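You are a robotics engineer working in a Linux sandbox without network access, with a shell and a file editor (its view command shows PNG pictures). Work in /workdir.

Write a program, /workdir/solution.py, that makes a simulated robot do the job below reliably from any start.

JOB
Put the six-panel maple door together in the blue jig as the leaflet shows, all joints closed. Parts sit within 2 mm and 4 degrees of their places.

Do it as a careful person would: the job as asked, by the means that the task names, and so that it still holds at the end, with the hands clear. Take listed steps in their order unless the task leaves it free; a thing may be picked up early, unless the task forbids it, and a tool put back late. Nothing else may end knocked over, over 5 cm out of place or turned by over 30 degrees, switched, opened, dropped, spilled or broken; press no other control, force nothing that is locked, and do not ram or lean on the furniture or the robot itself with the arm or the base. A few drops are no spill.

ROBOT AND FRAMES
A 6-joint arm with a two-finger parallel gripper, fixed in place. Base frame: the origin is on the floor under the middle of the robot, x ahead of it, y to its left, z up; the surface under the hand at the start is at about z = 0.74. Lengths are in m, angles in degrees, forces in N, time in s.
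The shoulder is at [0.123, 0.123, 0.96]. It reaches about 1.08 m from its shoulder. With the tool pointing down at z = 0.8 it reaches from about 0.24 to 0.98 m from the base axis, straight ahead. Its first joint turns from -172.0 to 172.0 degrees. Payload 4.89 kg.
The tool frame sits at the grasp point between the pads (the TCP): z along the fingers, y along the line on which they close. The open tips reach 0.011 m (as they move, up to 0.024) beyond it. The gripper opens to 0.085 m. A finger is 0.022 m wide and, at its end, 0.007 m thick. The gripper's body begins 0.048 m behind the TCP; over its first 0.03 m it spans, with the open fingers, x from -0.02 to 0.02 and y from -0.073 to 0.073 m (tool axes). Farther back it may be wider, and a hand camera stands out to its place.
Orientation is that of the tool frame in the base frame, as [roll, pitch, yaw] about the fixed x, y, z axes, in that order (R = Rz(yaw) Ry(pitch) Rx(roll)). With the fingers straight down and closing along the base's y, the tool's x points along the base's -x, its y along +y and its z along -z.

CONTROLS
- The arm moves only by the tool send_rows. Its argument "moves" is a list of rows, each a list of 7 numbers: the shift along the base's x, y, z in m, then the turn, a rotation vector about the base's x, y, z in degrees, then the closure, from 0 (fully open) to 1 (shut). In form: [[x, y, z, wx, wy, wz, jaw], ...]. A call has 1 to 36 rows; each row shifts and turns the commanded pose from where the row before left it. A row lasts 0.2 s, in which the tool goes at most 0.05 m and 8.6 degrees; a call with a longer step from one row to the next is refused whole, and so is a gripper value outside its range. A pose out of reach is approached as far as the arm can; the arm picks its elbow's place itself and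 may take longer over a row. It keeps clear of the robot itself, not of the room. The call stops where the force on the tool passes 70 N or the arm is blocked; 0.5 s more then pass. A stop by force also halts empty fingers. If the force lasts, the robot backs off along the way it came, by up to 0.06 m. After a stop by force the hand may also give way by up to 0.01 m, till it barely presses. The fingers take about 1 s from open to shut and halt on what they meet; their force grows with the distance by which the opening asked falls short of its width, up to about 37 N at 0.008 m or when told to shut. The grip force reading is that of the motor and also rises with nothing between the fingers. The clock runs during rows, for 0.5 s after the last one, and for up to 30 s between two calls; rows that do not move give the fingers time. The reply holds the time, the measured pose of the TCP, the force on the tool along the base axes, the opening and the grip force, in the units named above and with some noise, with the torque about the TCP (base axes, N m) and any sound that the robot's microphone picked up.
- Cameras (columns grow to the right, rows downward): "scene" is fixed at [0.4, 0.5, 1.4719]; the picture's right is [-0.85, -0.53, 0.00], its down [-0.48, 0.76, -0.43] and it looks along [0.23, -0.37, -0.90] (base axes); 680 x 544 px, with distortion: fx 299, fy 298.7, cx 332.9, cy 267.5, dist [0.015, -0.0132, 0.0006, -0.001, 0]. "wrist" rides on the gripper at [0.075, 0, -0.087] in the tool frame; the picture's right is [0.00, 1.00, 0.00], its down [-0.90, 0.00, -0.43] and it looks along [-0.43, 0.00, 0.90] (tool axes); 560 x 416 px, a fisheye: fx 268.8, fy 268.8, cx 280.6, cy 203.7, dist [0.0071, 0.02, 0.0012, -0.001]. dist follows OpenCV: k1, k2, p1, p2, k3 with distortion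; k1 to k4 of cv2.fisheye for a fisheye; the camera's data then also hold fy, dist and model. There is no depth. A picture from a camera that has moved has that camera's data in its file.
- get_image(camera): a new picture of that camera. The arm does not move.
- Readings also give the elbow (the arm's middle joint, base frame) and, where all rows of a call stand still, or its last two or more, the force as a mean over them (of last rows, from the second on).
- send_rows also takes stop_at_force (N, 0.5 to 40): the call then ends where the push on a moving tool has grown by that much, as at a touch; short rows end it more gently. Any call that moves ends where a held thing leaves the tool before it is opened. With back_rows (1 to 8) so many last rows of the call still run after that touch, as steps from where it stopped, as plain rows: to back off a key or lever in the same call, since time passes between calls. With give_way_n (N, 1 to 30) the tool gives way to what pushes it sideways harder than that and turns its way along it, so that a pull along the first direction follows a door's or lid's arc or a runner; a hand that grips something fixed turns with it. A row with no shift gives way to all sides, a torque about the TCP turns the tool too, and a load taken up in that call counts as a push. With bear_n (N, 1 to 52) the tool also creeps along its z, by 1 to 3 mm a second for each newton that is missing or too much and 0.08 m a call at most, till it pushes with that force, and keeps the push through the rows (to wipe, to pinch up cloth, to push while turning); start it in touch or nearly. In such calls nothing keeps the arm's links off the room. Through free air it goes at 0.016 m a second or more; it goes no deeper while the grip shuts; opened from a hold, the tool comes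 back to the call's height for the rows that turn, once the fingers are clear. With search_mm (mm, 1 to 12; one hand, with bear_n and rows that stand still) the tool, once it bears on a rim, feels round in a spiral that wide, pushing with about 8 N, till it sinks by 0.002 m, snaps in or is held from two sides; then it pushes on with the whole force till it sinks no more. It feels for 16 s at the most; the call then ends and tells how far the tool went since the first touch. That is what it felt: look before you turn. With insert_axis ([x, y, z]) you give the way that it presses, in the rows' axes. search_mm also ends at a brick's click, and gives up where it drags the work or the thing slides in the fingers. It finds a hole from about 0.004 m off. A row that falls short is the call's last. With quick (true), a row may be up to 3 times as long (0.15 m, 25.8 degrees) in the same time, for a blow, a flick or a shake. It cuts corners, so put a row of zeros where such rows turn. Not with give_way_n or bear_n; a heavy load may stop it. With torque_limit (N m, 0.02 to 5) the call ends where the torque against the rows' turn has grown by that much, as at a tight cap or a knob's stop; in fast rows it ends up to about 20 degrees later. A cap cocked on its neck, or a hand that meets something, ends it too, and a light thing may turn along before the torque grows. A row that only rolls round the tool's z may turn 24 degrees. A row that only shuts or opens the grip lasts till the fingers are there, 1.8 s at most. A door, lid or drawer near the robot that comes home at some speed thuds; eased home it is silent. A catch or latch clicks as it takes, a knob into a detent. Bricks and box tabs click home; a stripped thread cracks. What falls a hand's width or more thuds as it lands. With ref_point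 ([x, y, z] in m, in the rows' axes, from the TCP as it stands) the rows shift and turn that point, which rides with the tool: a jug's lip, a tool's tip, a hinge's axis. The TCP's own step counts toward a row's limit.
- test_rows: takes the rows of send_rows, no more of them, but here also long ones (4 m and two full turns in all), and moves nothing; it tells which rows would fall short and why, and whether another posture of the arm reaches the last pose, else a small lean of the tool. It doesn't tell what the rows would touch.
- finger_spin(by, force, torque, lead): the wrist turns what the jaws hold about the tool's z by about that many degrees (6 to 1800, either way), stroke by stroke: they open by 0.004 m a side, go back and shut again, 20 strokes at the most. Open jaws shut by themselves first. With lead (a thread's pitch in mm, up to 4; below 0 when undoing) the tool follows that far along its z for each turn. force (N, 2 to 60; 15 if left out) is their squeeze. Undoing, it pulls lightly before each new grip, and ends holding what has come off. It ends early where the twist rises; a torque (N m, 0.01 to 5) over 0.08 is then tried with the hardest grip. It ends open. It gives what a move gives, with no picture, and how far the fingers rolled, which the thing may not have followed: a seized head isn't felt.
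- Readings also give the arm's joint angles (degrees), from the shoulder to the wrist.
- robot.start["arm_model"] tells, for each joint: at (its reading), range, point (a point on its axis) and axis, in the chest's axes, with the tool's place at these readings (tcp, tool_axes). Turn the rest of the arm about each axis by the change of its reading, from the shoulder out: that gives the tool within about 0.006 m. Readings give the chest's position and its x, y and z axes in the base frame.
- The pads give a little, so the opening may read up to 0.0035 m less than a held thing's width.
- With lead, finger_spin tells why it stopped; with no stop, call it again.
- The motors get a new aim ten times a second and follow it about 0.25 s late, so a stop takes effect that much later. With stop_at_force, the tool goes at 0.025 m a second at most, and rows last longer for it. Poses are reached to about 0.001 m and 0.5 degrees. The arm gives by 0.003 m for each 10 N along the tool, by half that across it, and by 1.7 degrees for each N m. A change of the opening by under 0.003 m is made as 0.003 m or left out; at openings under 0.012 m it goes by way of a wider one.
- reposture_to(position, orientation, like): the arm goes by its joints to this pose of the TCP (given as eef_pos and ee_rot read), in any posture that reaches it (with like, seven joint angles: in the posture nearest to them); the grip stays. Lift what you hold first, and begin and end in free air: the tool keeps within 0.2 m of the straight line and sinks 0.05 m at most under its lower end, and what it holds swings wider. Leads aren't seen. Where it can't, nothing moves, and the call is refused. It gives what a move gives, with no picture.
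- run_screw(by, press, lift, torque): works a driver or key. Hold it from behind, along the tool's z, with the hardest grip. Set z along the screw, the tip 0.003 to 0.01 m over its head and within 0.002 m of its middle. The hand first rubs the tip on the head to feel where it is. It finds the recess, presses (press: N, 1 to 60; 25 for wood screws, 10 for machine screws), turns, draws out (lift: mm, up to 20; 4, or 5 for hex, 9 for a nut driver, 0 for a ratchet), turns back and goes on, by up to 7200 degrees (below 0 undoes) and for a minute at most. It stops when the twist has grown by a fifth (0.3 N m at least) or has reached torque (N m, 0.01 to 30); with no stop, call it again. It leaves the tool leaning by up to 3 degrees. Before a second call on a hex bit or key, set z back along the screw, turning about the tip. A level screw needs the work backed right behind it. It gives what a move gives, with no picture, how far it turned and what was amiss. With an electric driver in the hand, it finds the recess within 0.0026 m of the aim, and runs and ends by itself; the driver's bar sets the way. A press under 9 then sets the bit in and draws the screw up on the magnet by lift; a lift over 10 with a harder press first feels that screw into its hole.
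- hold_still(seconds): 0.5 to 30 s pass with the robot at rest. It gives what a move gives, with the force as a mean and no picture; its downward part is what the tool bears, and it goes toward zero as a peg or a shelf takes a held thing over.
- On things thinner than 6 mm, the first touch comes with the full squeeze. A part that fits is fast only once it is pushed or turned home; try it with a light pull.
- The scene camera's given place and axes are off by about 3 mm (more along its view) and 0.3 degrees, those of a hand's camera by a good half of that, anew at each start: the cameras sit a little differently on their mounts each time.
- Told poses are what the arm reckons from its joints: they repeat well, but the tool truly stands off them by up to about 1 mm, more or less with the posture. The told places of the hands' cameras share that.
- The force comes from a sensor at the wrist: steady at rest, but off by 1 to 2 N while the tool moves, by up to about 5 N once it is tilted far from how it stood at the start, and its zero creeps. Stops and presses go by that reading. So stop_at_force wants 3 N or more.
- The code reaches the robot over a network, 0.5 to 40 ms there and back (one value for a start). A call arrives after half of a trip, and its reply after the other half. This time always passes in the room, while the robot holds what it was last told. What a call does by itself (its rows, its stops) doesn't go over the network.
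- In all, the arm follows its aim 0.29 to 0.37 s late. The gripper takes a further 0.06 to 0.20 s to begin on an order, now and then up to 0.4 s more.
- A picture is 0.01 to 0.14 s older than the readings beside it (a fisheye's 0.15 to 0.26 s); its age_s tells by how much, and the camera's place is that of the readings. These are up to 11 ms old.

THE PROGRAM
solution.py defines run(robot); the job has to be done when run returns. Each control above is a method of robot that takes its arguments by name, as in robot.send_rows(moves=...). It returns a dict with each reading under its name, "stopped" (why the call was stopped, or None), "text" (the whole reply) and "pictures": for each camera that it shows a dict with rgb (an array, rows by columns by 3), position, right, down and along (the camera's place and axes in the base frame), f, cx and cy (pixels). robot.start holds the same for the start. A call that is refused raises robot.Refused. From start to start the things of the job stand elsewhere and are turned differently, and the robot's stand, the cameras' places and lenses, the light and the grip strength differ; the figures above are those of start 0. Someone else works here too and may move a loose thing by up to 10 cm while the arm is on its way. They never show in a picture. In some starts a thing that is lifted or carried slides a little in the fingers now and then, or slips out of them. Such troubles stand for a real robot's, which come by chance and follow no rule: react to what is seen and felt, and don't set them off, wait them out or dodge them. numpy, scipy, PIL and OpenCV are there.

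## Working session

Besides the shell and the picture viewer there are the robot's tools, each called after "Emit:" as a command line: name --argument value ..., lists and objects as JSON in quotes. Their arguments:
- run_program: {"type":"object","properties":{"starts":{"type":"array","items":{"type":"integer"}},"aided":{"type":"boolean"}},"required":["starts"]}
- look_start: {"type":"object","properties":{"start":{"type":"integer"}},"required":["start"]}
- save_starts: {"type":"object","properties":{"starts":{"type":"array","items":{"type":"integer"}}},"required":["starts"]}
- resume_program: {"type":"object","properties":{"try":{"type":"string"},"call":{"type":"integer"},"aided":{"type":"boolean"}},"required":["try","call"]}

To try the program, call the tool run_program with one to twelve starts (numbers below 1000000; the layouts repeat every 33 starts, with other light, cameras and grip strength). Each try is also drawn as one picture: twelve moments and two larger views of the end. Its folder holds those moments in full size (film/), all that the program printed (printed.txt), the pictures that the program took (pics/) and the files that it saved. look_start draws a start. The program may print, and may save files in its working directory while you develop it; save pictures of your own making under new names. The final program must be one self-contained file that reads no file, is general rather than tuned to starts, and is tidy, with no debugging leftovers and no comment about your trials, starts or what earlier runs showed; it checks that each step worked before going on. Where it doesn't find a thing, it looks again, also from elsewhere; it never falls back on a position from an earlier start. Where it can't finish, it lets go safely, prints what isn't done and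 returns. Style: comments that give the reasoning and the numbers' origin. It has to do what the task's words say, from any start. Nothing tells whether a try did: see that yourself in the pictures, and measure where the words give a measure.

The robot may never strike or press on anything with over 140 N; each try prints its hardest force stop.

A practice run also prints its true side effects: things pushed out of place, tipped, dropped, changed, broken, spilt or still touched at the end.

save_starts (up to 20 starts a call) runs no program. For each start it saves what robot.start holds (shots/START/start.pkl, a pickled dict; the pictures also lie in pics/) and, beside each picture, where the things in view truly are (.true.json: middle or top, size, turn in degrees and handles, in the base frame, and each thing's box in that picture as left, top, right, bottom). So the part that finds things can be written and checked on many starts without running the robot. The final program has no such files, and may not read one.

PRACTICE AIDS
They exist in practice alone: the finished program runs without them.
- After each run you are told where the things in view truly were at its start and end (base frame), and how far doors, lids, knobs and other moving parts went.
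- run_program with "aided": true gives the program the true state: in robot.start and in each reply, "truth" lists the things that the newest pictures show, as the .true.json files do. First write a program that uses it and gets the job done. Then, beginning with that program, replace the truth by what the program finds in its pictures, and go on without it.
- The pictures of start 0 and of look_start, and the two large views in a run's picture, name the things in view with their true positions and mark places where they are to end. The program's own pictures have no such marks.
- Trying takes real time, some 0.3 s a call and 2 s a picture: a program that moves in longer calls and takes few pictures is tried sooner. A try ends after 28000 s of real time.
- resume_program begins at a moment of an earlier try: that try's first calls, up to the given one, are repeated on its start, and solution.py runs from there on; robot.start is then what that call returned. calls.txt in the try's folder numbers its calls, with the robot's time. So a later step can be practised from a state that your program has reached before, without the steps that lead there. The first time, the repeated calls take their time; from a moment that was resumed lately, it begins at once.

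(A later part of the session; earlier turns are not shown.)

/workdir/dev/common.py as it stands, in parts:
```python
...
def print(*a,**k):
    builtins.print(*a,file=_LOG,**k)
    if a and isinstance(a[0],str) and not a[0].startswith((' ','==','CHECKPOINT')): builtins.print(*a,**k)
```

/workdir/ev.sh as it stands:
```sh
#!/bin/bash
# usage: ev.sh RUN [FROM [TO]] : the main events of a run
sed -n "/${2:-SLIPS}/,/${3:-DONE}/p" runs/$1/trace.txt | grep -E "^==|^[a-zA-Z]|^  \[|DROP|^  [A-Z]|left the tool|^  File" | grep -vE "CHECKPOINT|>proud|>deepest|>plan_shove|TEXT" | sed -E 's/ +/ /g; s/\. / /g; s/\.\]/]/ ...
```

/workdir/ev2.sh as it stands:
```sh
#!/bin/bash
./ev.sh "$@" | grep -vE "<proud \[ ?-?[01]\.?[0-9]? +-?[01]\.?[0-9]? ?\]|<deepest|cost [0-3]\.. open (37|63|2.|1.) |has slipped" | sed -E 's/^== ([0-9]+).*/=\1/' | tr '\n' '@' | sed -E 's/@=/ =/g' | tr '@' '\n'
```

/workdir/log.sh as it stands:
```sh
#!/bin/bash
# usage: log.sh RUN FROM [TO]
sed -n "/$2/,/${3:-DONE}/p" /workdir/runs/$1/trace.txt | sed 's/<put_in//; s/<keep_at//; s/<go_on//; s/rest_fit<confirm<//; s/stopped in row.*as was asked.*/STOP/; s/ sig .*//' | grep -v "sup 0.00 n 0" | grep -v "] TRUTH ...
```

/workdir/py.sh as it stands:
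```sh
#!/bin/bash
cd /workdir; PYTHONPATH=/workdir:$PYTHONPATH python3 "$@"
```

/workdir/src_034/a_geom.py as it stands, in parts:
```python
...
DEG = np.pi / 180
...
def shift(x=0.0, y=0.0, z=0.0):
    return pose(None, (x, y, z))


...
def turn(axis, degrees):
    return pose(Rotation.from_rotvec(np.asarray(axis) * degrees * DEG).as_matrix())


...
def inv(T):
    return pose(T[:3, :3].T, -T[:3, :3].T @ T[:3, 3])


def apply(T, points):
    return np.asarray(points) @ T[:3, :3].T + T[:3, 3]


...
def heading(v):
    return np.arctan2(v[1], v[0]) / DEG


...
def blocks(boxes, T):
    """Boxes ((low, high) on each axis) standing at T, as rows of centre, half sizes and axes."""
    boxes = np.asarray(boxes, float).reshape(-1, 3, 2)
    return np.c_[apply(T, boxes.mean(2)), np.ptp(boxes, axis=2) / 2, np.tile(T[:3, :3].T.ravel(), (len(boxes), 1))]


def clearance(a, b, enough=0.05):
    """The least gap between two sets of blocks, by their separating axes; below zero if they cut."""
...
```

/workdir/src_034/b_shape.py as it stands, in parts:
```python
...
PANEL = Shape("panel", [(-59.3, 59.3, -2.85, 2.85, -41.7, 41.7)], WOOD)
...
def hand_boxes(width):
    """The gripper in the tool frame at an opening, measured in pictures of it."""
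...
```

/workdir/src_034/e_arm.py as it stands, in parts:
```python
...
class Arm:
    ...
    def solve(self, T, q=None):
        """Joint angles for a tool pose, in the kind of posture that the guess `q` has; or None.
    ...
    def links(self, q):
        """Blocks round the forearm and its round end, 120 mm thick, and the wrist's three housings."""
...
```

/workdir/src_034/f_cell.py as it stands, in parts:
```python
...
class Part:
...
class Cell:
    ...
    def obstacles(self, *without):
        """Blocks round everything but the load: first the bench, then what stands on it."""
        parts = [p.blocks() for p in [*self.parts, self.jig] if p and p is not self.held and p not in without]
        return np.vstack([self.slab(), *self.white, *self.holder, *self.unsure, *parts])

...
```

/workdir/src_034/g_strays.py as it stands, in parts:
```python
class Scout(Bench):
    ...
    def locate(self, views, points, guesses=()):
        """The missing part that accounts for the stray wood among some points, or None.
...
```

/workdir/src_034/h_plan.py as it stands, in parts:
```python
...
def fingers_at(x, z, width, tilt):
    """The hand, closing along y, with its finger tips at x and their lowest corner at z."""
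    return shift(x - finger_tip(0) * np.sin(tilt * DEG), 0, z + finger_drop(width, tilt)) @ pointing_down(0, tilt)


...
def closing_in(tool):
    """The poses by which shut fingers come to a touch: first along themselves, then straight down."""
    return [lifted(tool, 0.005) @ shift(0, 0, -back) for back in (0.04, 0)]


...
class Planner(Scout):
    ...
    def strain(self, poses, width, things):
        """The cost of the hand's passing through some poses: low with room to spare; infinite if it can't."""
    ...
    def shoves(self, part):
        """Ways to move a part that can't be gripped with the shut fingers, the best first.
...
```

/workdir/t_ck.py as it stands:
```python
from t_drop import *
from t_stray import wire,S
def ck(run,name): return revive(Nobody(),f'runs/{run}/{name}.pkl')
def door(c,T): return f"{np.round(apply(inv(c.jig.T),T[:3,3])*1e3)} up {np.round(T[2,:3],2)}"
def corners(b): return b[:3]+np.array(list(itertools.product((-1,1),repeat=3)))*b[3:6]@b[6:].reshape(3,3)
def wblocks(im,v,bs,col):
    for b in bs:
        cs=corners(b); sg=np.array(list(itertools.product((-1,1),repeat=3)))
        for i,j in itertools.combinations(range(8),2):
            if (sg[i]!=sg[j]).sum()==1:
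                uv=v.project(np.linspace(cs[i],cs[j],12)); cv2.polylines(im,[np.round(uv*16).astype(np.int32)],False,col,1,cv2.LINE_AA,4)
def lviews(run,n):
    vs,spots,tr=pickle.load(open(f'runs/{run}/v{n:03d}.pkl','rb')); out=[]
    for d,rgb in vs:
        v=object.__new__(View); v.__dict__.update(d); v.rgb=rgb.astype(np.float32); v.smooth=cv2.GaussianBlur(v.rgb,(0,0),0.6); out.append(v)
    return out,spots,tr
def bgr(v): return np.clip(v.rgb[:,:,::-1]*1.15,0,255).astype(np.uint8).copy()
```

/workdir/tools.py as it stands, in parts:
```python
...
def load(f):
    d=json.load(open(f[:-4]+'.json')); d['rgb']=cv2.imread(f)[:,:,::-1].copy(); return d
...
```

View /workdir/runs/034_start172/z576_locate.png

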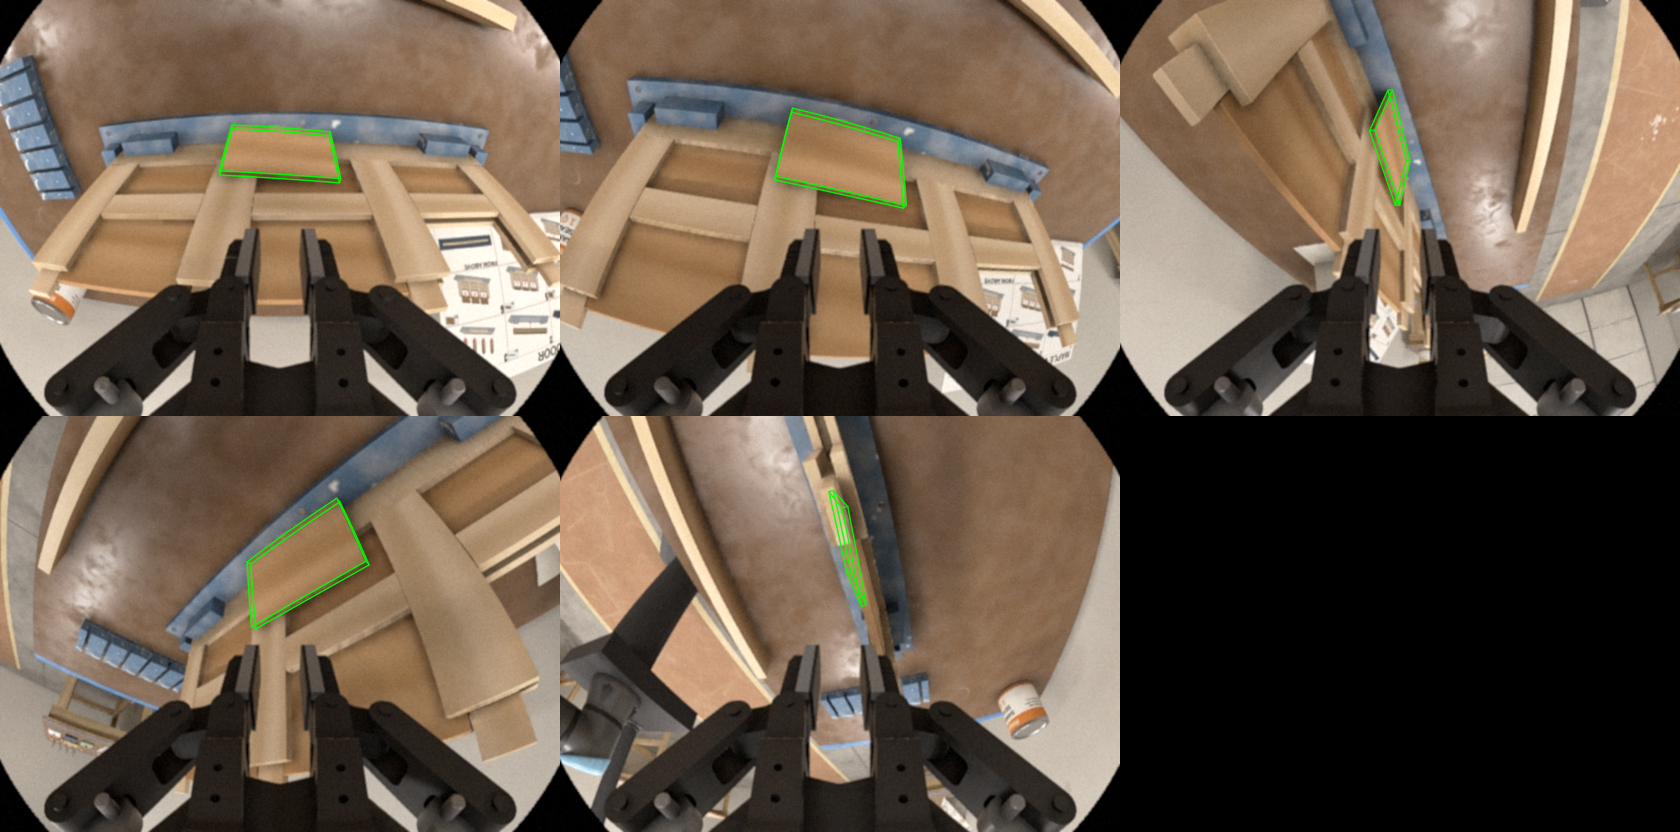

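```bash
cd /workdir && ./log.sh 034_start172 "== 12" "== 13" | grep -v "fit fitted" | head -30 | cut -c1-330; grep -E "TEXT" runs/034_start172/trace.txt | cut -c1-400; grep -n -E "^(50[0-9]|51[0-3]) " runs/034_start172/calls.txt | cut -c1-200
```

```text
== 12 upper panel
  [503] >pick panel [-415.  111.   50.] up [0. 0. 1.] cost 0.0 open 24 tool z [-0.  0. -1.] y [ 0.02 -1.   -0.  ]
   [504] pick err [-0.1  0.3 -0.4] F [ 0.4  1.3 -0.8] Tq [-0.26  0.05 -0.01] w 24.0  
   [506] fit verify<pick panel [-0.66 -0.51 -0.13][ 0.   -0.   -0.08] sup 0.98 n 59 sc 0.77
   [507] pick err [-0.2  0.7 -0.5] F [ 1.5  0.  -1.3] Tq [ 0.    0.26 -0.01] w 24.0  
   [508] fit verify<pick panel [ 0.18 -0.11 -0.08][-0.   -0.   -0.07] sup 0.81 n 50 sc 0.63
   [508] fit verify<pick panel [ 0.18 -0.11 -0.08][-0.   -0.   -0.07] sup 0.81 n 50 sc 0.63
   [509] pick err [-0.4  1.1 -0.3] F [ 1.   0.7 -0.9] Tq [-0.08  0.15  0.  ] w 24.0  
   [510] pick err [-0.4  0.7 -0.3] F [ 0.9  0.5 -0.9] Tq [-0.17  0.13  0.03] w 5.6  
   [511] carry<pick err [ 0.1  0.8 -0.2] part [-415.1  111.4  109.9] F [ 1.4  0.2 -1.6] Tq [ 0.04  0.23 -0.02] w 5.6  
   [512] TEXT clock: 1002.3 | eef_pos: [0.713, 0.1998, 1.1368] | ee_rot: [-179.9, 0.2, 89.8] | ft_force: [-0.1, 1.4, -1.1] | torque: [-0.21, 0.0, -0.01] | gripper_width: 0.0 | finger_force: 
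the part has slipped out of the fingers; trying again
   [513] put_back<f err [0. 0. 0.] part [  0.   26.2 356.9] F [ 1.6 -0.  -1.1] Tq [ 0.    0.24 -0.01] w 0.0  
  [513] >forget panel [  0.  26. 357.] up [-0. -0.  1.]
   [514] withdraw<put_back<go_o err [ 0.  -0.   0.1] F [ 1.   0.5 -1.6] Tq [-0.06  0.16 -0.02] w 0.0  
  [514] >search_door [  0.  26. 357.]
   [515] withdraw<search_door<search<pu err [-0.  -0.1 -0.2] F [ 0.8  0.4 -1.6] Tq [-0.03  0.13 -0.02] w 0.0  
CHECKPOINT l523 call 523 clock 1028.0
  [523] LOCATE ['panel'] 3 views at [  0.  -0. 225.] -> panel [-26.  17.  52.] up [-0.01  0.19  0.98]  err [ 0.6 -1.  -1.3] tilt 11 14s
CHECKPOINT l529 call 529 clock 1052.1
  [529] LOCATE ['panel'] 3 views at [-28.  48.  55.] -> panel [-26.  17.  53.] up [-0.01  0.2   0.98]  err [ 0.1 -0.5 -0.2] tilt 11 9s
  [529] >move_over panel [-26.  17.  53.] up [-0.01  0.2   0.98]
  [529] <move_over False 3s
  [529] >shove panel [-26.  17.  53.] up [-0.01  0.2   0.98]
  [529] >plan_shove 0
  [529] <plan_shove None 37s
  [529] >move_over panel [-26.  17.  53.] up [-0.01  0.2   0.98]
  [529] <move_over False 3s
  [529] >pick panel [-417.  151.   50.] up [-0.  0.  1.] cost 0.0 open 24 tool z [-0.  0. -1.] y [ 0.03 -1.   -0.  ]
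   [530] pick err [ 0.1  0.4 -0.8] F [-0.4  1.3 -1.4] Tq [-0.23  0.01  0.1 ] w 24.0  
   [51] TEXT clock: 133.2 | eef_pos: [0.5963, 0.1853, 0.8426] | ee_rot: [179.8, 0.0, 94.1] | ft_force: [-0.7, -0.1, -0.2] | torque: [0.03, -0.1, -0.01] | gripper_width: 0.0 | finger_force: 26.9 | joint angles: [5.4, 22.7, 0.0, 110.3, 133.3, 90.0, 91.3] | elbow: [0.223, 0.0219, 1.3519] | joints allow a turn about the tool's z of: [80.0, -260.0] | chest position: [-0.0001, -0.0001, 0.9598] | chest a
   [512] TEXT clock: 1002.3 | eef_pos: [0.713, 0.1998, 1.1368] | ee_rot: [-179.9, 0.2, 89.8] | ft_force: [-0.1, 1.4, -1.1] | torque: [-0.21, 0.0, -0.01] | gripper_width: 0.0 | finger_force: 27.6 | joint angles: [5.8, 25.0, 0.0, 60.0, 84.9, 90.2, 96.0] | elbow: [0.2379, 0.0249, 1.3451] | joints allow a turn about the tool's z of: [80.0, -270.0] | chest position: [-0.0001, -0.0001, 0.9598] | chest a
500:500 977.0 s send_rows
501:501 979.0 s send_rows
502:502 984.0 s send_rows
503:503 984.1 s get_image
504:504 985.6 s send_rows
505:505 990.5 s send_rows
506:506 990.5 s get_image
507:507 991.8 s send_rows
508:508 991.8 s get_image
509:509 994.3 s send_rows
510:510 995.8 s send_rows
511:511 998.1 s send_rows
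512:512 1002.3 s send_rows
513:513 1003.2 s send_rows
```

```bash
cd /workdir && cat > /tmp/a.py <<'E'
from t_gr import *
run='034_start172'; c=ck(run,'l576'); vs,spots,tr=lviews(run,576)
p=c.locate(vs,spots); c.parts.append(p); D=inv(c.jig.T); pickle.dump(p.T,open('/tmp/lean.pkl','wb'))
print(np.round(D@p.T,3))
things=c.obstacles(p)[1:]
print('gap',clearance(p.blocks(),things))
sh=c.shoves(p); print(len(sh))
for pt,way,top in sh[:40]:
    if not top: print(np.round(apply(D,pt)*1e3),np.round(D[:3,:3]@way*1e3),top)
seen=set()
for pt,way,top in sh:
    w=D[:3,:3]@way
    if not top and abs(w[1])<0.01 and apply(D,pt)[1]>0.02:
        print(np.round(apply(D,pt)*1e3),np.round(w*1e3))
        for tilt,yaw in itertools.product((35,-35,55,-55),heading(way)+np.arange(0,360,45)):
            tool=shift(*pt)@turn(Z,yaw)@fingers_at(0,0,0,tilt); z=D[:3,:3]@tool[:3,2]
            if z[1]<-0.2:
                q=c.arm.solve(tool)
                print('  ',tilt,np.round(z,2),q is not None and np.round(q/DEG),[round(clearance(blocks(hand_boxes(0),T),things)*1e3,1) for T in (tool,shift(*way)@tool)],q is not None and round(clearance(c.arm.links(q),c.obstacles(p))*1e3),c.strain([tool,shift(*way)@tool],0,things),c.strain(closing_in(tool),0,np.vstack([things,p.blocks()])))
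        if len(seen)>0: break
        seen.add(1)
E
./py.sh /tmp/a.py
```

```text
[[ 1.    0.08 -0.01 -0.03]
 [-0.08  0.98 -0.19  0.02]
 [-0.01  0.19  0.98  0.05]
 [ 0.    0.    0.    1.  ]]
gap -0.0011438634436151274
432
```

```bash
cd /workdir && cat > /tmp/a.py <<'E'
from t_gr import *
run='034_start172'; c=ck(run,'l576'); p=Part(PANEL,pickle.load(open('/tmp/lean.pkl','rb')),False,True); c.parts.append(p); D=inv(c.jig.T)
things=c.obstacles(p)[1:]
sh=c.shoves(p); print(len(sh),sum(s[2] for s in sh))
for pt,way,top in sh:
    w=D[:3,:3]@way
    if not top and apply(D,pt)[1]>0.012:
        print(np.round(apply(D,pt)*1e3),np.round(w*1e3))
        for tilt,yaw in itertools.product((35,-35,55,-55),heading(way)+np.arange(0,360,45)):
            tool=shift(*pt)@turn(Z,yaw)@fingers_at(0,0,0,tilt); z=D[:3,:3]@tool[:3,2]
            if z[1]<-0.5 and apply(D,pt)[1]>0.02:
                q=c.arm.solve(tool)
                print('  ',tilt,np.round(z,2),q is not None and np.round(q/DEG),[round(clearance(blocks(hand_boxes(0),T),things)*1e3,1) for T in (tool,shift(*way)@tool)],q is not None and round(clearance(c.arm.links(q),c.obstacles(p))*1e3),c.strain([tool,shift(*way)@tool],0,things),c.strain(closing_in(tool),0,np.vstack([things,p.blocks()])))
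E
./py.sh /tmp/a.py | head -60
```

```text
432 324
[54. 18. 42.] [-60.   5.   0.]
[54. 18. 42.] [-90.   8.   0.]
[54. 18. 42.] [-130.   11.    0.]
```

```bash
cd /workdir && ./log.sh 034_start181 "== 0" "doesn't go in" | grep -v "fit fitted" | cut -c1-170 | head -90; ./ev2.sh 034_start181 "== 0" | cut -c1-200 | head -40; ./ev2.sh 034_start170 "== 0" | cut -c1-200 | head -60
```

```text
== 0 lower stile
  [28] >pick stile [  5. 122.  23.] up [ 0. -0.  1.] cost 0.0 open 37 tool z [-0.  0. -1.] y [-0.19 -0.98 -0.  ]
   [31] fit verify<pick stile [-0.08 -0.24 -0.11][-0.   -0.01  0.04] sup 0.90 n 497 sc 0.85
   [32] pick err [ 0.5 -0.3 -0.1] F [ 0.   0.1 -0.3] Tq [ 0.01 -0.01 -0.02] w 37.2  
   [34] fit verify<pick stile [-0.73  0.    0.1 ][-0.   -0.01 -0.02] sup 0.75 n 277 sc 0.82
   [34] fit verify<pick stile [0.77 0.   0.09][-0.   -0.01 -0.02] sup 0.75 n 277 sc 0.82
   [35] pick err [ 0.5  0.3 -0.3] F [-0.2  0.  -0. ] Tq [-0.05 -0.05  0.  ] w 37.2  
   [36] fit verify<pick stile [-0.21  0.02  0.05][-0.   -0.02 -0.05] sup 0.92 n 226 sc 0.83
   [37] pick err [ 0.8  0.  -0.5] F [-0.6  0.2  0.3] Tq [-0.02 -0.1  -0.  ] w 37.2  
   [38] pick err [ 0.8  0.  -0.5] F [-0.4  0.2  0.2] Tq [-0.05 -0.09  0.03] w 19.3  
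   [39] carry<pick err [ 0.5  0.3 -0.1] part [  3.7 122.   82.9] F [-0.4  0.7 -2.8] Tq [-0.1  -0.05 -0.01] w 18.8  
   [41] carry<insert<go err [ 0.4 -0.3 -0.6] part [ 0.5 -0.2 77.4] F [-0.1  0.1 -2.1] Tq [-0.04 -0.01  0.16] w 18.8  
   [42] held truth-mine (door) [ -1.4   0.5 -21.1] -90.0 0
   [42] OFF maple stile [0.79, 0.15, 0.796] -90.0 0 [ -1.  -1. -21.]
   [42] HOLD stile change [ -0.94   0.28 -20.92][ 0.2  -0.11  0.06] after [-0.5  0.2 -0.2]
  [42] >deepest 
  [42] <deepest 0.0 0s
   [43] carry<insert<go err [ 0.4 -0.  -0. ] part [ 0.6  0.2 74. ] F [-0.1  0.3 -2.8] Tq [-0.03 -0.02 -0.02] w 19.3  
   [44] aim_with<insert err [ 0.5 -0.1  0. ] part [ 0.7  0.1 72. ] F [-0.1  0.2 -3. ] Tq [-0.03 -0.04 -0.01] w 19.3  
   [45] aim_with<insert err [1.1 0.  0. ] part [ 0.7  0.1 72. ] F [-0.1  0.2 -2.9] Tq [-0.02 -0.02  0.  ] w 19.3  
   [46] aim_with<insert err [ 0.2 -0.6  0.1] part [-0.8 -0.7 72.1] F [-0.1  0.4 -2.7] Tq [-0.06 -0.03  0.  ] w 19.3  
   [47] go<lower<insert err [ 0.3 -0.3 -0.3] part [-0.7 -0.4 69.2] F [-0.1  0.3 -2.4] Tq [-0.06 -0.    0.  ] w 18.8  
   [48] go<lower<insert err [ 0.3 -0.4 -0.1] part [-0.7 -0.5 67.4] F [-0.2  0.3 -2.5] Tq [-0.04 -0.04  0.01] w 18.8  
   [49] go<lower<insert err [ 0.4 -0.6  0.1] part [-0.6 -0.7 65.6] F [-0.2  0.3 -2.4] Tq [-0.07 -0.05  0.  ] w 18.8  
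   [50] go<lower<insert err [ 0.4 -0.5  0.3] part [-0.6 -0.6 63.8] F [ 0.   0.2 -2.3] Tq [-0.03 -0.03  0.  ] w 18.8  
   [51] go<lower<insert err [ 0.5  0.  -0.3] part [-0.5 -0.1 61.2] F [-0.3  0.1 -2.4] Tq [-0.01 -0.05 -0.01] w 18.8  
   [52] go<lower<insert err [ 0.7  0.  -0.2] part [-0.3 -0.1 59.3] F [-0.2  0.2 -2.3] Tq [-0.03 -0.02  0.03] w 18.8  
   [53] go<lower<insert err [0.6 0.5 0.1] part [-0.4  0.2 57.6] F [-0.5  0.9 -1.1] Tq [ 0.03 -0.34  0.1 ] w 18.8  
   [54] carry<insert<go err [ 0.8  0.5 -0. ] part [-0.5  0.2 78. ] F [-0.3  0.4 -2.9] Tq [-0.03 -0.05 -0.02] w 18.8  
   [55] carry<insert<go err [ 0.4 -0.3 -0.1] part [ 0.3 -0.3 77.9] F [-0.4  0.2 -2.8] Tq [-0.02 -0.08 -0.01] w 18.8  
   [56] held truth-mine (door) [-0.  -0.4  0.2] -90.0 0
   [56] HOLD stile change [ 0.09  0.01 -0.1 ][ 0.01 -0.3  -0.01] after [-0.1 -0.4  0.3]
  [56] >deepest 
  [56] <deepest 0.0 0s
   [57] carry<insert<go err [-0.  -0.3 -0.1] part [ 0.1 -0.3 73.9] F [-0.4  0.4 -2.5] Tq [-0.07 -0.1   0.  ] w 18.8  
   [58] aim_with<insert err [ 0.5 -0.4 -0.5] part [ 0.6 -0.4 71.5] F [-0.2  0.3 -2.2] Tq [-0.04 -0.06  0.  ] w 18.8  
   [59] aim_with<insert err [ 0.1  0.3 -0.2] part [-0.2  0.6 71.8] F [ 0.1  0.4 -2.6] Tq [-0.06 -0.01 -0.01] w 18.8  
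   [60] aim_with<insert err [-0.   0.7 -0.2] part [-0.2  0.6 71.8] F [ 0.1  0.4 -2.7] Tq [-0.05 -0.    0.  ] w 18.8  
   [61] go<lower<insert err [ 1.2  0.2 -0.3] part [ 1.   0.1 69.2] F [-0.4  0.2 -2.5] Tq [-0.06 -0.12 -0.01] w 18.8  
   [62] go<lower<insert err [ 0.2  0.4 -0.2] part [-0.   0.3 67.3] F [-0.1  0.  -2.5] Tq [-0.02 -0.    0.  ] w 18.8  
   [63] go<lower<insert err [ 0.1  0.1 -0. ] part [-0.1 -0.  65.5] F [-0.3  0.2 -2.6] Tq [-0.08 -0.06  0.  ] w 18.8  
   [64] go<lower<insert err [-0.1  0.1 -0.5] part [-0.3 -0.  63. ] F [-0.5  0.3 -2.5] Tq [-0.05 -0.06  0.  ] w 18.8  
   [65] go<lower<insert err [ 0.1  0.  -0.3] part [-0.1 -0.1 61.2] F [-0.4  0.1 -2.5] Tq [-0.03 -0.05  0.  ] w 18.8  
   [66] go<lower<insert err [ 0.1 -0.2 -0.2] part [-0.1 -0.3 59.3] F [-0.4  0.3 -2.4] Tq [-0.05 -0.09  0.01] w 18.8  
   [67] go<lower<insert err [0.3 0.1 0.1] part [ 0.4 -0.  57.6] F [-0.7  1.2 -0.7] Tq [ 0.01 -0.27  0.09] w 18.8  
   [68] carry<insert<go err [ 0.1  0.1 -0.8] part [-0.  -0.  77.2] F [-0.3  0.1 -2.9] Tq [-0.   -0.03 -0.02] w 18.8  
   [69] carry<insert<go err [-0.1 -0.  -0.8] part [-0.  -0.  77.2] F [-0.2  0.2 -3. ] Tq [-0.04 -0.04 -0.03] w 18.8  
   [70] held truth-mine (door) [0.4 0.4 0.8] -90.0 0
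   [70] HOLD stile change [-0.03  0.01 -0.1 ][ 0.02 -0.11 -0.05] after [0.4 0.4 0.9]
  [70] >deepest 
  [70] <deepest 0.0 0s
   [71] carry<insert<go err [ 0.9 -0.1 -0.7] part [ 1.  -0.1 73.3] F [-0.7  0.1 -2.4] Tq [-0.04 -0.1   0.  ] w 18.8  
   [72] aim_with<insert err [ 0.2  0.5 -0.4] part [ 0.3  2.  71.6] F [-0.5  0.2 -2.5] Tq [-0.03 -0.09 -0.02] w 18.8  
   [73] aim_with<insert err [ 0.4 -0.3 -0.5] part [ 0.2  0.8 71.5] F [-0.3  0.3 -2.7] Tq [-0.07 -0.03  0.  ] w 18.8  
   [74] aim_with<insert err [ 1.   0.  -0.3] part [ 0.6  1.7 71.7] F [-0.5  0.2 -2.7] Tq [ 0.   -0.09 -0.  ] w 18.8  
   [75] go<lower<insert err [ 0.9  0.  -0.8] part [ 0.5  1.7 68.7] F [-0.6  0.2 -2.6] Tq [ 0.   -0.12 -0.01] w 18.8  
   [76] go<lower<insert err [ 0.9 -0.2 -0.6] part [ 0.5  1.5 66.9] F [-0.5  0.3 -2.3] Tq [-0.04 -0.07  0.  ] w 18.8  
   [77] go<lower<insert err [ 1.   0.  -0.2] part [ 0.6  1.7 65.3] F [-0.5 -0.1 -2.4] Tq [-0.02 -0.08 -0.  ] w 18.8  
   [78] go<lower<insert err [ 0.4  0.  -0.8] part [ 0.   1.7 62.7] F [-0.3  0.2 -2.3] Tq [-0.01 -0.06  0.01] w 18.8  
   [79] go<lower<insert err [-0.  -0.1 -0.5] part [-0.4  1.6 61. ] F [-0.3  0.2 -2.4] Tq [-0.02 -0.06 -0.  ] w 18.8  
   [80] go<lower<insert err [ 0.2  0.  -0.3] part [-0.2  1.7 59.2] F [-0.4  0.2 -2. ] Tq [-0.07 -0.02  0.04] w 18.8  
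   [81] go<lower<insert err [ 0.3 -0.3  0.4] part [-0.3  1.3 57.9] F [-0.3 -0.6 -1.1] Tq [-0.09  0.13  0.06] w 18.8  
   [82] carry<insert<go err [ 0.1 -0.4 -0.9] part [-0.3  1.3 77.1] F [-0.5  0.4 -2.6] Tq [-0.07 -0.1  -0.01] w 18.8  
   [83] carry<insert<go err [ 0.4  0.2 -0.5] part [ 0.5  0.2 77.5] F [-0.5  0.5 -2.7] Tq [-0.11 -0.06 -0.02] w 18.8  
   [84] held truth-mine (door) [-0.3  0.3  0.9] -90.0 0
   [84] HOLD stile change [-0.07  0.   -0.01][ 0.02  0.03 -0.04] after [-0.2  0.3  0.9]
  [84] >deepest 
  [84] <deepest 0.0 0s
   [85] carry<insert<go err [ 0.2  0.1 -0.4] part [ 0.4  0.2 73.6] F [-0.6  0.2 -2.3] Tq [-0.03 -0.1  -0.01] w 18.8  
   [86] aim_with<insert err [ 0.   0.5 -0.2] part [ 0.2 -0.9 71.8] F [-0.5  0.4 -2.4] Tq [-0.08 -0.08  0.  ] w 18.8  
   [87] aim_with<insert err [-0.  -0.   0.1] part [-0.  -2.  72.1] F [-0.5  0.5 -2.6] Tq [-0.11 -0.1  -0.01] w 18.8  
   [88] go<lower<insert err [ 0.1 -0.  -0.5] part [ 0.1 -2.  69. ] F [-0.5  0.5 -2.5] Tq [-0.07 -0.07  0.  ] w 18.8  
   [89] go<lower<insert err [-0.1  0.1 -0.4] part [-0.1 -1.9 67.1] F [-0.5  0.5 -2.5] Tq [-0.1  -0.09  0.  ] w 18.8  
   [90] go<lower<insert err [-0.   0.1 -0.1] part [-0.  -1.9 65.4] F [-0.4  0.2 -2.5] Tq [-0.02 -0.03 -0.01] w 18.8  
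   [91] go<lower<insert err [-0.  -0.3 -1. ] part [-0.  -2.3 62.5] F [-0.4  0.4 -2.5] Tq [-0.07 -0.06 -0.01] w 18.8  
   [92] go<lower<insert err [-0.2 -0.1 -0.7] part [-0.2 -2.1 60.8] F [-0.3  0.4 -2.4] Tq [-0.06 -0.04  0.01] w 18.8  
   [93] go<lower<insert err [ 0.1 -0.   0.5] part [ 0.2 -2.  60. ] F [-0.   0.8 -0.4] Tq [-0.04 -0.12 -0.01] w 18.8  
   [94] go<lower<insert err [0.1 0.2 2.3] part [ 0.2 -1.8 59.8] F [-0.4  2.1  3.9] Tq [-0.03 -0.17 -0.03] w 18.8  
   [95] lower<insert<go err [ 0.2 -0.3 -1. ] part [ 0.2 -1.8 60.8] F [-0.4  0.2 -2.6] Tq [-0.03 -0.07 -0.01] w 18.8  
   [96] go<lower<insert err [0.5 0.1 0.1] part [ 0.5 -1.4 59.9] F [-0.7  0.2 -1.3] Tq [-0.02 -0.32  0.02] w 18.8  
   [97] carry<insert<go err [ 0.7  0.3 -0.6] part [ 0.5 -1.1 77.4] F [-0.1  0.5 -2.8] Tq [-0.04 -0.04 -0.01] w 18.8  
   [98] carry<insert<go err [ 0.7 -0.2 -0.5] part [ 0.7 -0.  77.5] F [-0.3  0.3 -2.9] Tq [-0.03 -0.03 -0.02] w 18.8  
   [99] held truth-mine (door) [-0.3 -0.3  0.7] -90.0 0
   [99] HOLD stile change [0.03 0.01 0.09][ 0.01 -0.09 -0.05] after [-0.3 -0.3  0.6]
  [99] >deepest 
  [99] <deepest 0.0 0s
   [100] carry<insert<go err [ 0.8 -0.5 -0.3] part [ 0.8 -0.3 73.7] F [-0.4  0.3 -2.8] Tq [-0.08 -0.06  0.  ] w 18.8  
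   [101] aim_with<insert err [ 0.3  0.1 -0.1] part [ 2.8  0.3 71.9] F [-0.5  0.2 -2.5] Tq [-0.02 -0.09  0.01] w 18.8  
   [102] go<lower<insert err [ 0.3  0.1 -0.7] part [ 2.8  0.3 68.8] F [-0.2  0.1 -2.4] Tq [-0.04 -0.05  0.  ] w 18.8  
   [103] go<lower<insert err [ 0.2  0.1 -0.5] part [ 2.7  0.3 67. ] F [-0.3  0.6 -2.4] Tq [-0.09 -0.07 -0.01] w 18.8  
=0
the lower stile doesn't go in
 [124] >set_down [4 122 23] up [0 0 1]
 [142] >forget stile [5 120 83] up [0 -0 1]
 [143] >search_door [5 120 83]
 [155] LOCATE ['stile'] 5 views at [5 123 48] -> stile [5 120 23] up [-0 -0 1] level err [0.3 0.8 0.2] tilt 0 44s =1
 [183] >move_over muntin [-332 -191 15] up [0 0 1]
 [183] >pick muntin [-332 -191 15] up [0 0 1] cost 2.7 open 42 tool z [-0.01 -0.17 -0.98] y [-0.08 -0.98 0.17]
 [191] >set_down [-200 125 15] up [0 0 1]
 [199] <move_over True 3s =2
 [232] >pick middle rail [419 53 9] up [0 1 0] cost 0.8 open 59 tool z [0.71 -0.02 -0.71] y [-0.03 -1 -0 ] =3 =4 =5 =6 =7 =8
 [433] >forget muntin [-199 125 75] up [-0 0 1]
 [434] >search_door [-199 125 75]
 [445] LOCATE ['muntin'] 5 views at [-203 137 52] -> muntin [-203 131 15] up [-0 -0 1] level err [-0 1.2 -0.3] tilt 0 19s =9 =10
 [572] >forget muntin [111 113 326] up [0 -0 1]
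 [573] >search_door [111 113 326]
 [584] LOCATE ['muntin'] 5 views at [107 127 52] -> muntin [106 121 15] up [-0 -0 -1] level err [0.2 0.9 -0.3] tilt 0 15s =11 =12 =13 =14
DONE
=0
 [36] LOCATE ['stile'] 5 views at [-98 135 40] -> stile [27 135 22] up [-0 0 1] level err [-0.4 0.6 0.5] tilt 0 46s
 [48] >forget stile [-0 0 119] up [-0 -0 1]
 [49] >search_door [-0 0 119]
 [57] LOCATE ['stile'] 3 views at [1 0 104] -> None 30s
 [68] LOCATE ['stile'] 5 views at [8 98 42] -> stile [2 81 9] up [0 1 0] level err [0.3 0.2 0.5] tilt 90 38s
 [82] >regrip 
 [82] >set_down [0 0 47] up [0 -1 0]
 [89] >pick stile [0 0 47] up [0 -1 0] cost 0.0 open 70 tool z [-0 -0.87 -0.5 ] y [-0 0.5 -0.87] =1 =2 =3 =4
 [229] >move_over end rail [436 206 9] up [0 -1 0]
 [237] >set_down [125 150 9] up [0 -1 -0]
 [245] <move_over True 2s
 [245] >pick end rail [125 150 9] up [0 -1 -0] cost 2.8 open 52 tool z [0.6 0.05 -0.8 ] y [0.09 -1 0 ] =5 =6
 [318] >forget panel [-353 65 109] up [-0 -0 1]
 [319] >search_door [-353 65 109]
 [330] LOCATE ['panel'] 5 views at [-352 62 51] -> panel [-352 66 50] up [0 -0 1] level err [-0.4 0.2 -0.3] tilt 0 18s =7 =8 =9
 [460] >forget muntin [-540 -39 75] up [-0 0 1]
 [461] >search_door [-540 -39 75]
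 [472] LOCATE ['muntin'] 5 views at [-535 -36 52] -> muntin [-532 -41 15] up [0 -0 1] level err [0.2 0.6 -0 ] tilt 0 16s
 [482] >forget muntin [-3 44 291] up [0 -0 1]
 [483] >search_door [-3 44 291]
 [490] LOCATE ['muntin'] 3 views at [-3 0 191] -> None 16s
 [496] LOCATE ['muntin'] 3 views at [-23 102 47] -> muntin [-25 89 15] up [-0.02 0.92 0.39] err [-0.8 0.5 -0.2] tilt 0 9s
 [496] >pick muntin [-25 89 15] up [-0.02 0.92 0.39] cost 5.8 open 48 tool z [0.11 -0.37 -0.92] y [0.32 -0.86 0.39]
 [499] >forget muntin [-25 89 15] up [-0.02 0.92 0.39]
a muntin is not where it was
 [499] >search_door [-25 89 15]
 [512] LOCATE ['muntin'] 5 views at [-26 94 51] -> muntin [-25 88 15] up [0 -0 1] level err [-0.1 0.6 -0 ] tilt 0 17s =10 =11 =12 =13
 [690] >forget panel [-363 225 110] up [0 -0 1]
 [691] >search_door [-363 225 110]
 [703] LOCATE ['panel'] 5 views at [-356 222 51] -> panel [-357 225 50] up [0 -0 1] level err [-0.3 0.7 -0.3] tilt 0 19s =14
DONE
```

```bash
cd /workdir && ./log.sh 034_start181 "\[103\] go" "== 1" | grep -v "fit fitted" | cut -c1-170 | grep -vE "fit |deepest" | head -80; for r in 165 166 167 169 171 175 180; do echo $r; ./log.sh 034_start$r "== 0" "== 1" | grep -E "go<lower" | tail -n +5 | cut -c1-150 | head -4; done
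```

```text
   [103] go<lower<insert err [ 0.2  0.1 -0.5] part [ 2.7  0.3 67. ] F [-0.3  0.6 -2.4] Tq [-0.09 -0.07 -0.01] w 18.8  
   [104] go<lower<insert err [ 0.4  0.  -0.1] part [ 2.9  0.2 65.4] F [-0.3  0.4 -2.2] Tq [-0.05 -0.06  0.  ] w 18.8  
   [105] go<lower<insert err [ 0.3 -0.2  0.1] part [ 2.8 -0.  63.6] F [-0.3  0.3 -2.2] Tq [-0.1  -0.07 -0.01] w 18.8  
   [106] go<lower<insert err [ 0.4 -0.1 -0.5] part [ 2.9  0.1 61. ] F [-0.4  0.3 -2.2] Tq [-0.05 -0.12  0.01] w 18.8  
   [107] go<lower<insert err [ 0.5 -0.2 -0. ] part [ 3.3 -0.  59.5] F [-0.6  0.4 -1.2] Tq [-0.05 -0.28  0.01] w 18.8  
   [108] carry<insert<go err [ 0.2 -0.1  0.1] part [ 2.7  0.1 78.1] F [-0.   0.5 -2.9] Tq [-0.1  -0.03 -0.02] w 18.8  
   [109] carry<insert<go err [ 0.6 -0.4 -0. ] part [ 0.6 -0.2 78. ] F [-0.1  0.5 -2.6] Tq [-0.09 -0.02 -0.01] w 18.8  
   [110] held truth-mine (door) [-0.3 -0.1  0.1] -90.0 0
   [110] HOLD stile change [0.   0.   0.03][ 0.01 -0.06 -0.  ] after [-0.3 -0.1  0.1]
   [111] carry<insert<go err [ 0.9 -0.5 -0.2] part [ 0.9 -0.3 73.8] F [-0.3  0.6 -2.1] Tq [-0.08 -0.06 -0.01] w 18.8  
   [112] aim_with<insert err [-0.   0.4 -0.1] part [-2.5  0.6 71.8] F [-0.4  0.4 -2.2] Tq [-0.06 -0.08  0.  ] w 18.8  
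   [113] aim_with<insert err [-0.1 -0.2 -0.2] part [-2.5 -0.6 71.7] F [-0.3  0.5 -2. ] Tq [-0.07 -0.06 -0.01] w 18.8  
   [114] go<lower<insert err [-0.2 -0.2 -0.3] part [-2.6 -0.6 69.2] F [-0.4  0.3 -2.1] Tq [-0.07 -0.05  0.  ] w 18.8  
   [115] go<lower<insert err [ 0.1 -0.   0. ] part [-2.3 -0.4 67.5] F [-0.2  0.3 -2. ] Tq [-0.07 -0.02  0.  ] w 18.8  
   [116] go<lower<insert err [-0.1 -0.2  0.3] part [-2.5 -0.6 65.8] F [-0.2  0.4 -2.3] Tq [-0.05 -0.04  0.01] w 18.8  
   [117] go<lower<insert err [-0.1 -0.2  0.4] part [-2.5 -0.6 63.9] F [-0.5  0.3 -2.3] Tq [-0.06 -0.1   0.  ] w 18.8  
   [118] go<lower<insert err [-0.1 -0.4 -0.2] part [-2.5 -0.8 61.3] F [-0.4  0.4 -2.3] Tq [-0.08 -0.06  0.  ] w 18.8  
   [119] go<lower<insert err [ 0.  -0.3  0.2] part [-2.2 -0.7 59.7] F [-0.3  0.4 -1.4] Tq [-0.07 -0.23 -0.  ] w 18.8  
   [120] go<lower<insert err [ 0.  -0.3  2.2] part [-2.2 -0.8 59.7] F [-0.4  1.   2.5] Tq [-0.07 -0.22 -0.02] w 18.8  
   [121] carry<insert<go err [-0.1  0.2 -0.8] part [-2.7 -0.1 77.2] F [-0.1  0.6 -2.8] Tq [-0.05 -0.02 -0.02] w 18.8  
the lower stile doesn't go in; trying again
   [122] put_back<f err [-0.1  0.2 -0.8] part [-2.7 -0.1 77.2] F [-0.1  0.5 -3. ] Tq [-0.09 -0.04 -0.02] w 18.8  
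   [123] held truth-mine (door) [-0.2 -0.1  0.9] -90.0 0
   [123] HOLD stile change [0.09 0.01 0.05][ 0.01 -0.07  0.  ] after [-0.3 -0.1  0.8]
   [124] withdraw<put_back<go_o err [ 0.1 -0.3 -0.2] part [ -2.3  -0.7 127.9] F [-0.3  0.3 -2.6] Tq [-0.04 -0.05 -0.01] w 18.8  
  [124] >set_down [  4. 122.  23.] up [0. 0. 1.]
   [127] held truth-mine (door) [-0.  -0.1 -0.3] -101.0 1
   [127] HOLD stile change [0.26 0.04 0.02][ 0.02 -0.2  -0.02] after [-0.3 -0.1 -0.3]
   [128] set_down<put_back err [ 0.4 -0.2 -0.4] part [  4.7 121.3  37.1] F [-0.3  0.5 -2. ] Tq [-0.05 -0.06  0.  ] w 18.8  
   [129] set_down<put_back err [ 0.4 -0.7  4.3] part [  4.7 120.8  22.8] F [-0.3  0.1 -2. ] Tq [-0.02 -0.06 -0.  ] w 18.8 STOP
   [130] let_go<set_down<put_back err [ 0.  -0.   0.1] part [  4.7 120.8  22.9] F [-0.4  0.3 -0.1] Tq [-0.04 -0.07  0.  ] w 32.5  
   [131] withdraw<let_go<set_down<put_b err [-0.   0.4  0.1] F [-0.4  0.3  0. ] Tq [-0.05 -0.06  0.  ] w 32.5  
  [131] >pick stile [  4. 122.  23.] up [0. 0. 1.] cost 0.0 open 37 tool z [-0.  0. -1.] y [-0.19 -0.98 -0.  ]
   [134] pick err [ 0.4  0.1 -0.6] F [-0.3  0.5 -0.3] Tq [-0.09 -0.05 -0.01] w 36.4  
   [137] pick err [-0.4  0.3 -0.4] F [-0.1  0.1  0.2] Tq [-0.05  0.02  0.01] w 36.4  
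   [139] pick err [-0.1 -0.1 -0.6] F [-0.2  0.4  0.3] Tq [-0.06 -0.03  0.  ] w 36.4  
   [140] pick err [-0.1 -0.1 -0.6] F [-0.3  0.7  0.5] Tq [-0.1  -0.07  0.01] w 18.8  
   [141] TEXT clock: 223.5 | eef_pos: [0.67, 0.1556, 0.8433] | ee_rot: [179.8, 0.0, 79.1] | ft_force: [-0.3, -0.1, -0.3] | mean force: [-0.66, -0.12, 0.07] | torque: [0.0
the part has slipped out of the fingers; trying again
   [142] put_back<f err [-0.   0.1 -0.1] part [  5.2 120.1  82.7] F [-0.   0.4 -0.3] Tq [-0.05 -0.01 -0.01] w 0.0  
  [142] >forget stile [  5. 120.  83.] up [ 0. -0.  1.]
   [143] withdraw<put_back<go_o err [-0.2  0.6 -0.3] F [-0.2  0.2 -0.2] Tq [-0.04 -0.04 -0.01] w 0.0  
  [143] >search_door [  5. 120.  83.]
CHECKPOINT l155 call 155 clock 252.4
  [155] LOCATE ['stile'] 5 views at [  5. 123.  48.] -> stile [  5. 120.  23.] up [-0. -0.  1.] level err [0.3 0.8 0.2] tilt 0 44s
  [155] >pick stile [  5. 120.  23.] up [-0. -0.  1.] cost 0.0 open 37 tool z [-0.  0. -1.] y [-0.19 -0.98 -0.  ]
   [159] pick err [-0.6  0.5 -0.1] F [-0.1  0.3  0.2] Tq [-0.06 -0.02 -0.02] w 36.7  
   [162] pick err [-0.7 -0.1 -0.5] F [-0.1  0.1  0.3] Tq [-0.06 -0.04  0.  ] w 36.7  
   [164] pick err [-0.   0.  -0.3] F [-0.2  0.5  0.5] Tq [-0.06 -0.04  0.  ] w 36.7  
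   [165] pick err [-0.   0.1 -0.3] F [-0.2  0.4  0.4] Tq [-0.06 -0.11  0.01] w 18.8  
   [166] carry<pick err [ 0.   0.2 -0.4] part [  4.9 120.4  82.4] F [-0.2  0.6 -2.8] Tq [-0.04 -0.05 -0.02] w 18.8  
   [168] carry<insert<go err [-0.2 -0.4 -0.8] part [-0.1 -0.4 77.2] F [ 0.   0.  -2.4] Tq [-0.02 -0.02 -0.02] w 18.8  
   [169] held truth-mine (door) [-0.6 -0.2 -0.1] -90.0 0
   [169] HOLD stile change [-0.27  0.14  0.38][-0.02 -0.14 -0.08] after [-0.4 -0.3 -0.5]
   [170] carry<insert<go err [-0.6 -0.2 -0.2] part [-0.4 -0.3 73.8] F [-0.2  0.3 -2.1] Tq [-0.06 -0.05 -0.01] w 18.8  
   [171] aim_with<insert err [-0.6 -0.2 -0.4] part [-0.4 -0.3 66.9] F [-0.4  0.2 -2.2] Tq [-0.04 -0.06 -0.01] w 18.8  
   [172] go<lower<insert err [-0.8 -0.3 -1. ] part [-0.6 -0.4 63.8] F [-0.3  0.2 -1.9] Tq [-0.03 -0.06 -0.01] w 18.8  
   [173] go<lower<insert err [-0.5 -0.5 -0.5] part [-0.3 -0.6 62.3] F [-0.2  0.3 -2. ] Tq [-0.04 -0.05 -0.01] w 18.8  
   [174] go<lower<insert err [-0.4  0.4 -0.6] part [-0.3  0.3 60.2] F [-0.3  0.2 -2. ] Tq [-0.01 -0.05 -0.  ] w 18.8  
   [175] go<lower<insert err [-0.4  0.4 -0.8] part [-0.3  0.3 58. ] F [-0.2  0.1 -1.7] Tq [ 0.01 -0.04  0.03] w 18.8  
   [176] go<lower<insert err [-0.5  0.4 -0.7] part [-0.4  0.3 56.1] F [-0.   0.2 -1.9] Tq [-0.01  0.02  0.02] w 18.8  
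   [177] go<lower<insert err [-0.3  0.5 -0.6] part [-0.2  0.4 54.2] F [-0.1  0.2 -2.1] Tq [-0.02 -0.02  0.01] w 18.8  
   [178] go<lower<insert err [-0.5  0.3 10.9] part [-0.4  0.2 34.5] F [-0.   0.5 -1.8] Tq [-0.08  0.01 -0.01] w 18.8 STOP
   [179] let_go<insert err [ 0.  -0.   0.1] part [-0.4  0.2 34.6] F [-0.   0.4 -0. ] Tq [-0.07 -0.01  0.  ] w 32.5  
   [180] withdraw<let_go<insert< err [0.  0.1 0.6] F [-0.2  0.6 -0.2] Tq [-0.09 -0.02 -0.02] w 32.5  
  [180] >proud lower stile
  [183] <proud [-0.8 -0.2] 0s
CHECKPOINT c1 call 183 clock 329.5
== 1 right end rail
165
   [47] go<lower<insert err [-0.9  0.4 -0.4] part [ 0.3  0.1 56.3] F [-0.2 -0.3 -2.2] Tq [ 0.01 -0.06 -0.03] w 18.7  
   [48] go<lower<insert err [-0.7  0.2 -0.5] part [ 0.4 -0.1 54.2] F [-0.  -0.3 -2.1] Tq [ 0.06 -0.02  0.  ] w 18.7  
   [49] go<lower<insert err [-0.6  0.  11.1] part [ 0.6 -0.3 34.7] F [ 0.  -0.8 -1.2] Tq [ 0.04 -0.01  0.  ] w 18.7 STOP
166
   [46] go<lower<insert err [-0.7 -1.   0.7] part [-0.2 -0.2 57.4] F [ 0.3 -0.2 -2.1] Tq [ 0.01  0.04 -0.01] w 18.9  
   [47] go<lower<insert err [-1.4 -0.5  0. ] part [-0.9  0.3 54.7] F [ 0.1 -0.1 -1.8] Tq [-0.03 -0.01  0.  ] w 18.9  
   [48] go<lower<insert err [-0.7 -0.8 11.1] part [-0.3  0.  34.7] F [ 0.2 -0.3 -2. ] Tq [0.04 0.05 0.02] w 18.9 STOP
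167
   [51] go<lower<insert err [-0.2  0.  -0.4] part [ 0.3 -0.5 56.3] F [-0.3  0.4 -2.3] Tq [-0.03 -0.11  0.08] w 18.8  
   [52] go<lower<insert err [-0.3  0.  -0.4] part [ 0.2 -0.5 54.3] F [-0.2  0.5 -2.3] Tq [-0.03 -0.05  0.1 ] w 18.8  
   [53] go<lower<insert err [-0.3  0.2 11. ] part [ 0.3 -0.2 34.6] F [-0.2  0.3 -1.9] Tq [ 0.01 -0.22  0.06] w 18.8 STOP
169
   [52] go<lower<insert err [-0.5  0.6  0.4] part [-0.3 -0.1 57.2] F [ 0.7 -0.1 -2.2] Tq [0.05 0.07 0.02] w 18.9  
   [53] go<lower<insert err [-0.2  0.3 -0.2] part [-0.  -0.4 54.6] F [ 1.   0.3 -2.1] Tq [-0.04  0.15  0.01] w 18.9  
   [54] go<lower<insert err [-0.3  0.4 10.5] part [-0.2 -0.3 34.1] F [ 1.1  0.  -1.8] Tq [-0.01  0.2   0.04] w 18.9 STOP
171
   [62] go<lower<insert err [ 0.4 -0.4 -0.8] part [-0.   0.1 55.8] F [-0.2 -0.  -1.5] Tq [-0.01 -0.01  0.03] w 18.9  
   [63] go<lower<insert err [ 0.6 -0.6 -0.4] part [ 0.2 -0.1 54.2] F [-0.1  0.  -1.7] Tq [0.01 0.03 0.03] w 18.9  
   [64] go<lower<insert err [ 0.5 -0.1 10.7] part [ 0.1  0.3 34.3] F [ 0.3  0.5 -1.2] Tq [-0.03 -0.03  0.04] w 18.9 STOP
175
   [51] go<lower<insert err [ 0.4 -0.4 -0.2] part [-0.5  0.1 56.4] F [-0.1  0.  -2.3] Tq [-0.04 -0.    0.  ] w 18.7  
   [52] go<lower<insert err [ 0.5 -0.4 -0.2] part [-0.4  0.2 54.4] F [-0.   0.1 -2.1] Tq [-0.01  0.02 -0.01] w 18.7  
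   [53] go<lower<insert err [ 0.9 -0.4 10.8] part [ 0.1  0.1 34.4] F [-0.3 -0.2 -2. ] Tq [ 0.   -0.15 -0.01] w 18.7 STOP
180
   [48] go<lower<insert err [0.6 0.2 0.2] part [-0.2 -0.1 56.9] F [-0.2 -0.  -2.4] Tq [-0.   -0.02  0.03] w 18.7  
   [49] go<lower<insert err [0.6 0.2 0.1] part [-0.2 -0.1 54.8] F [-0.2  0.2 -2.2] Tq [-0.05 -0.05  0.02] w 18.7  
   [50] go<lower<insert err [ 0.6  0.6 10.8] part [-0.3  0.3 34.4] F [-0.2  0.  -2. ] Tq [0.   0.02 0.02] w 18.7 STOP
```

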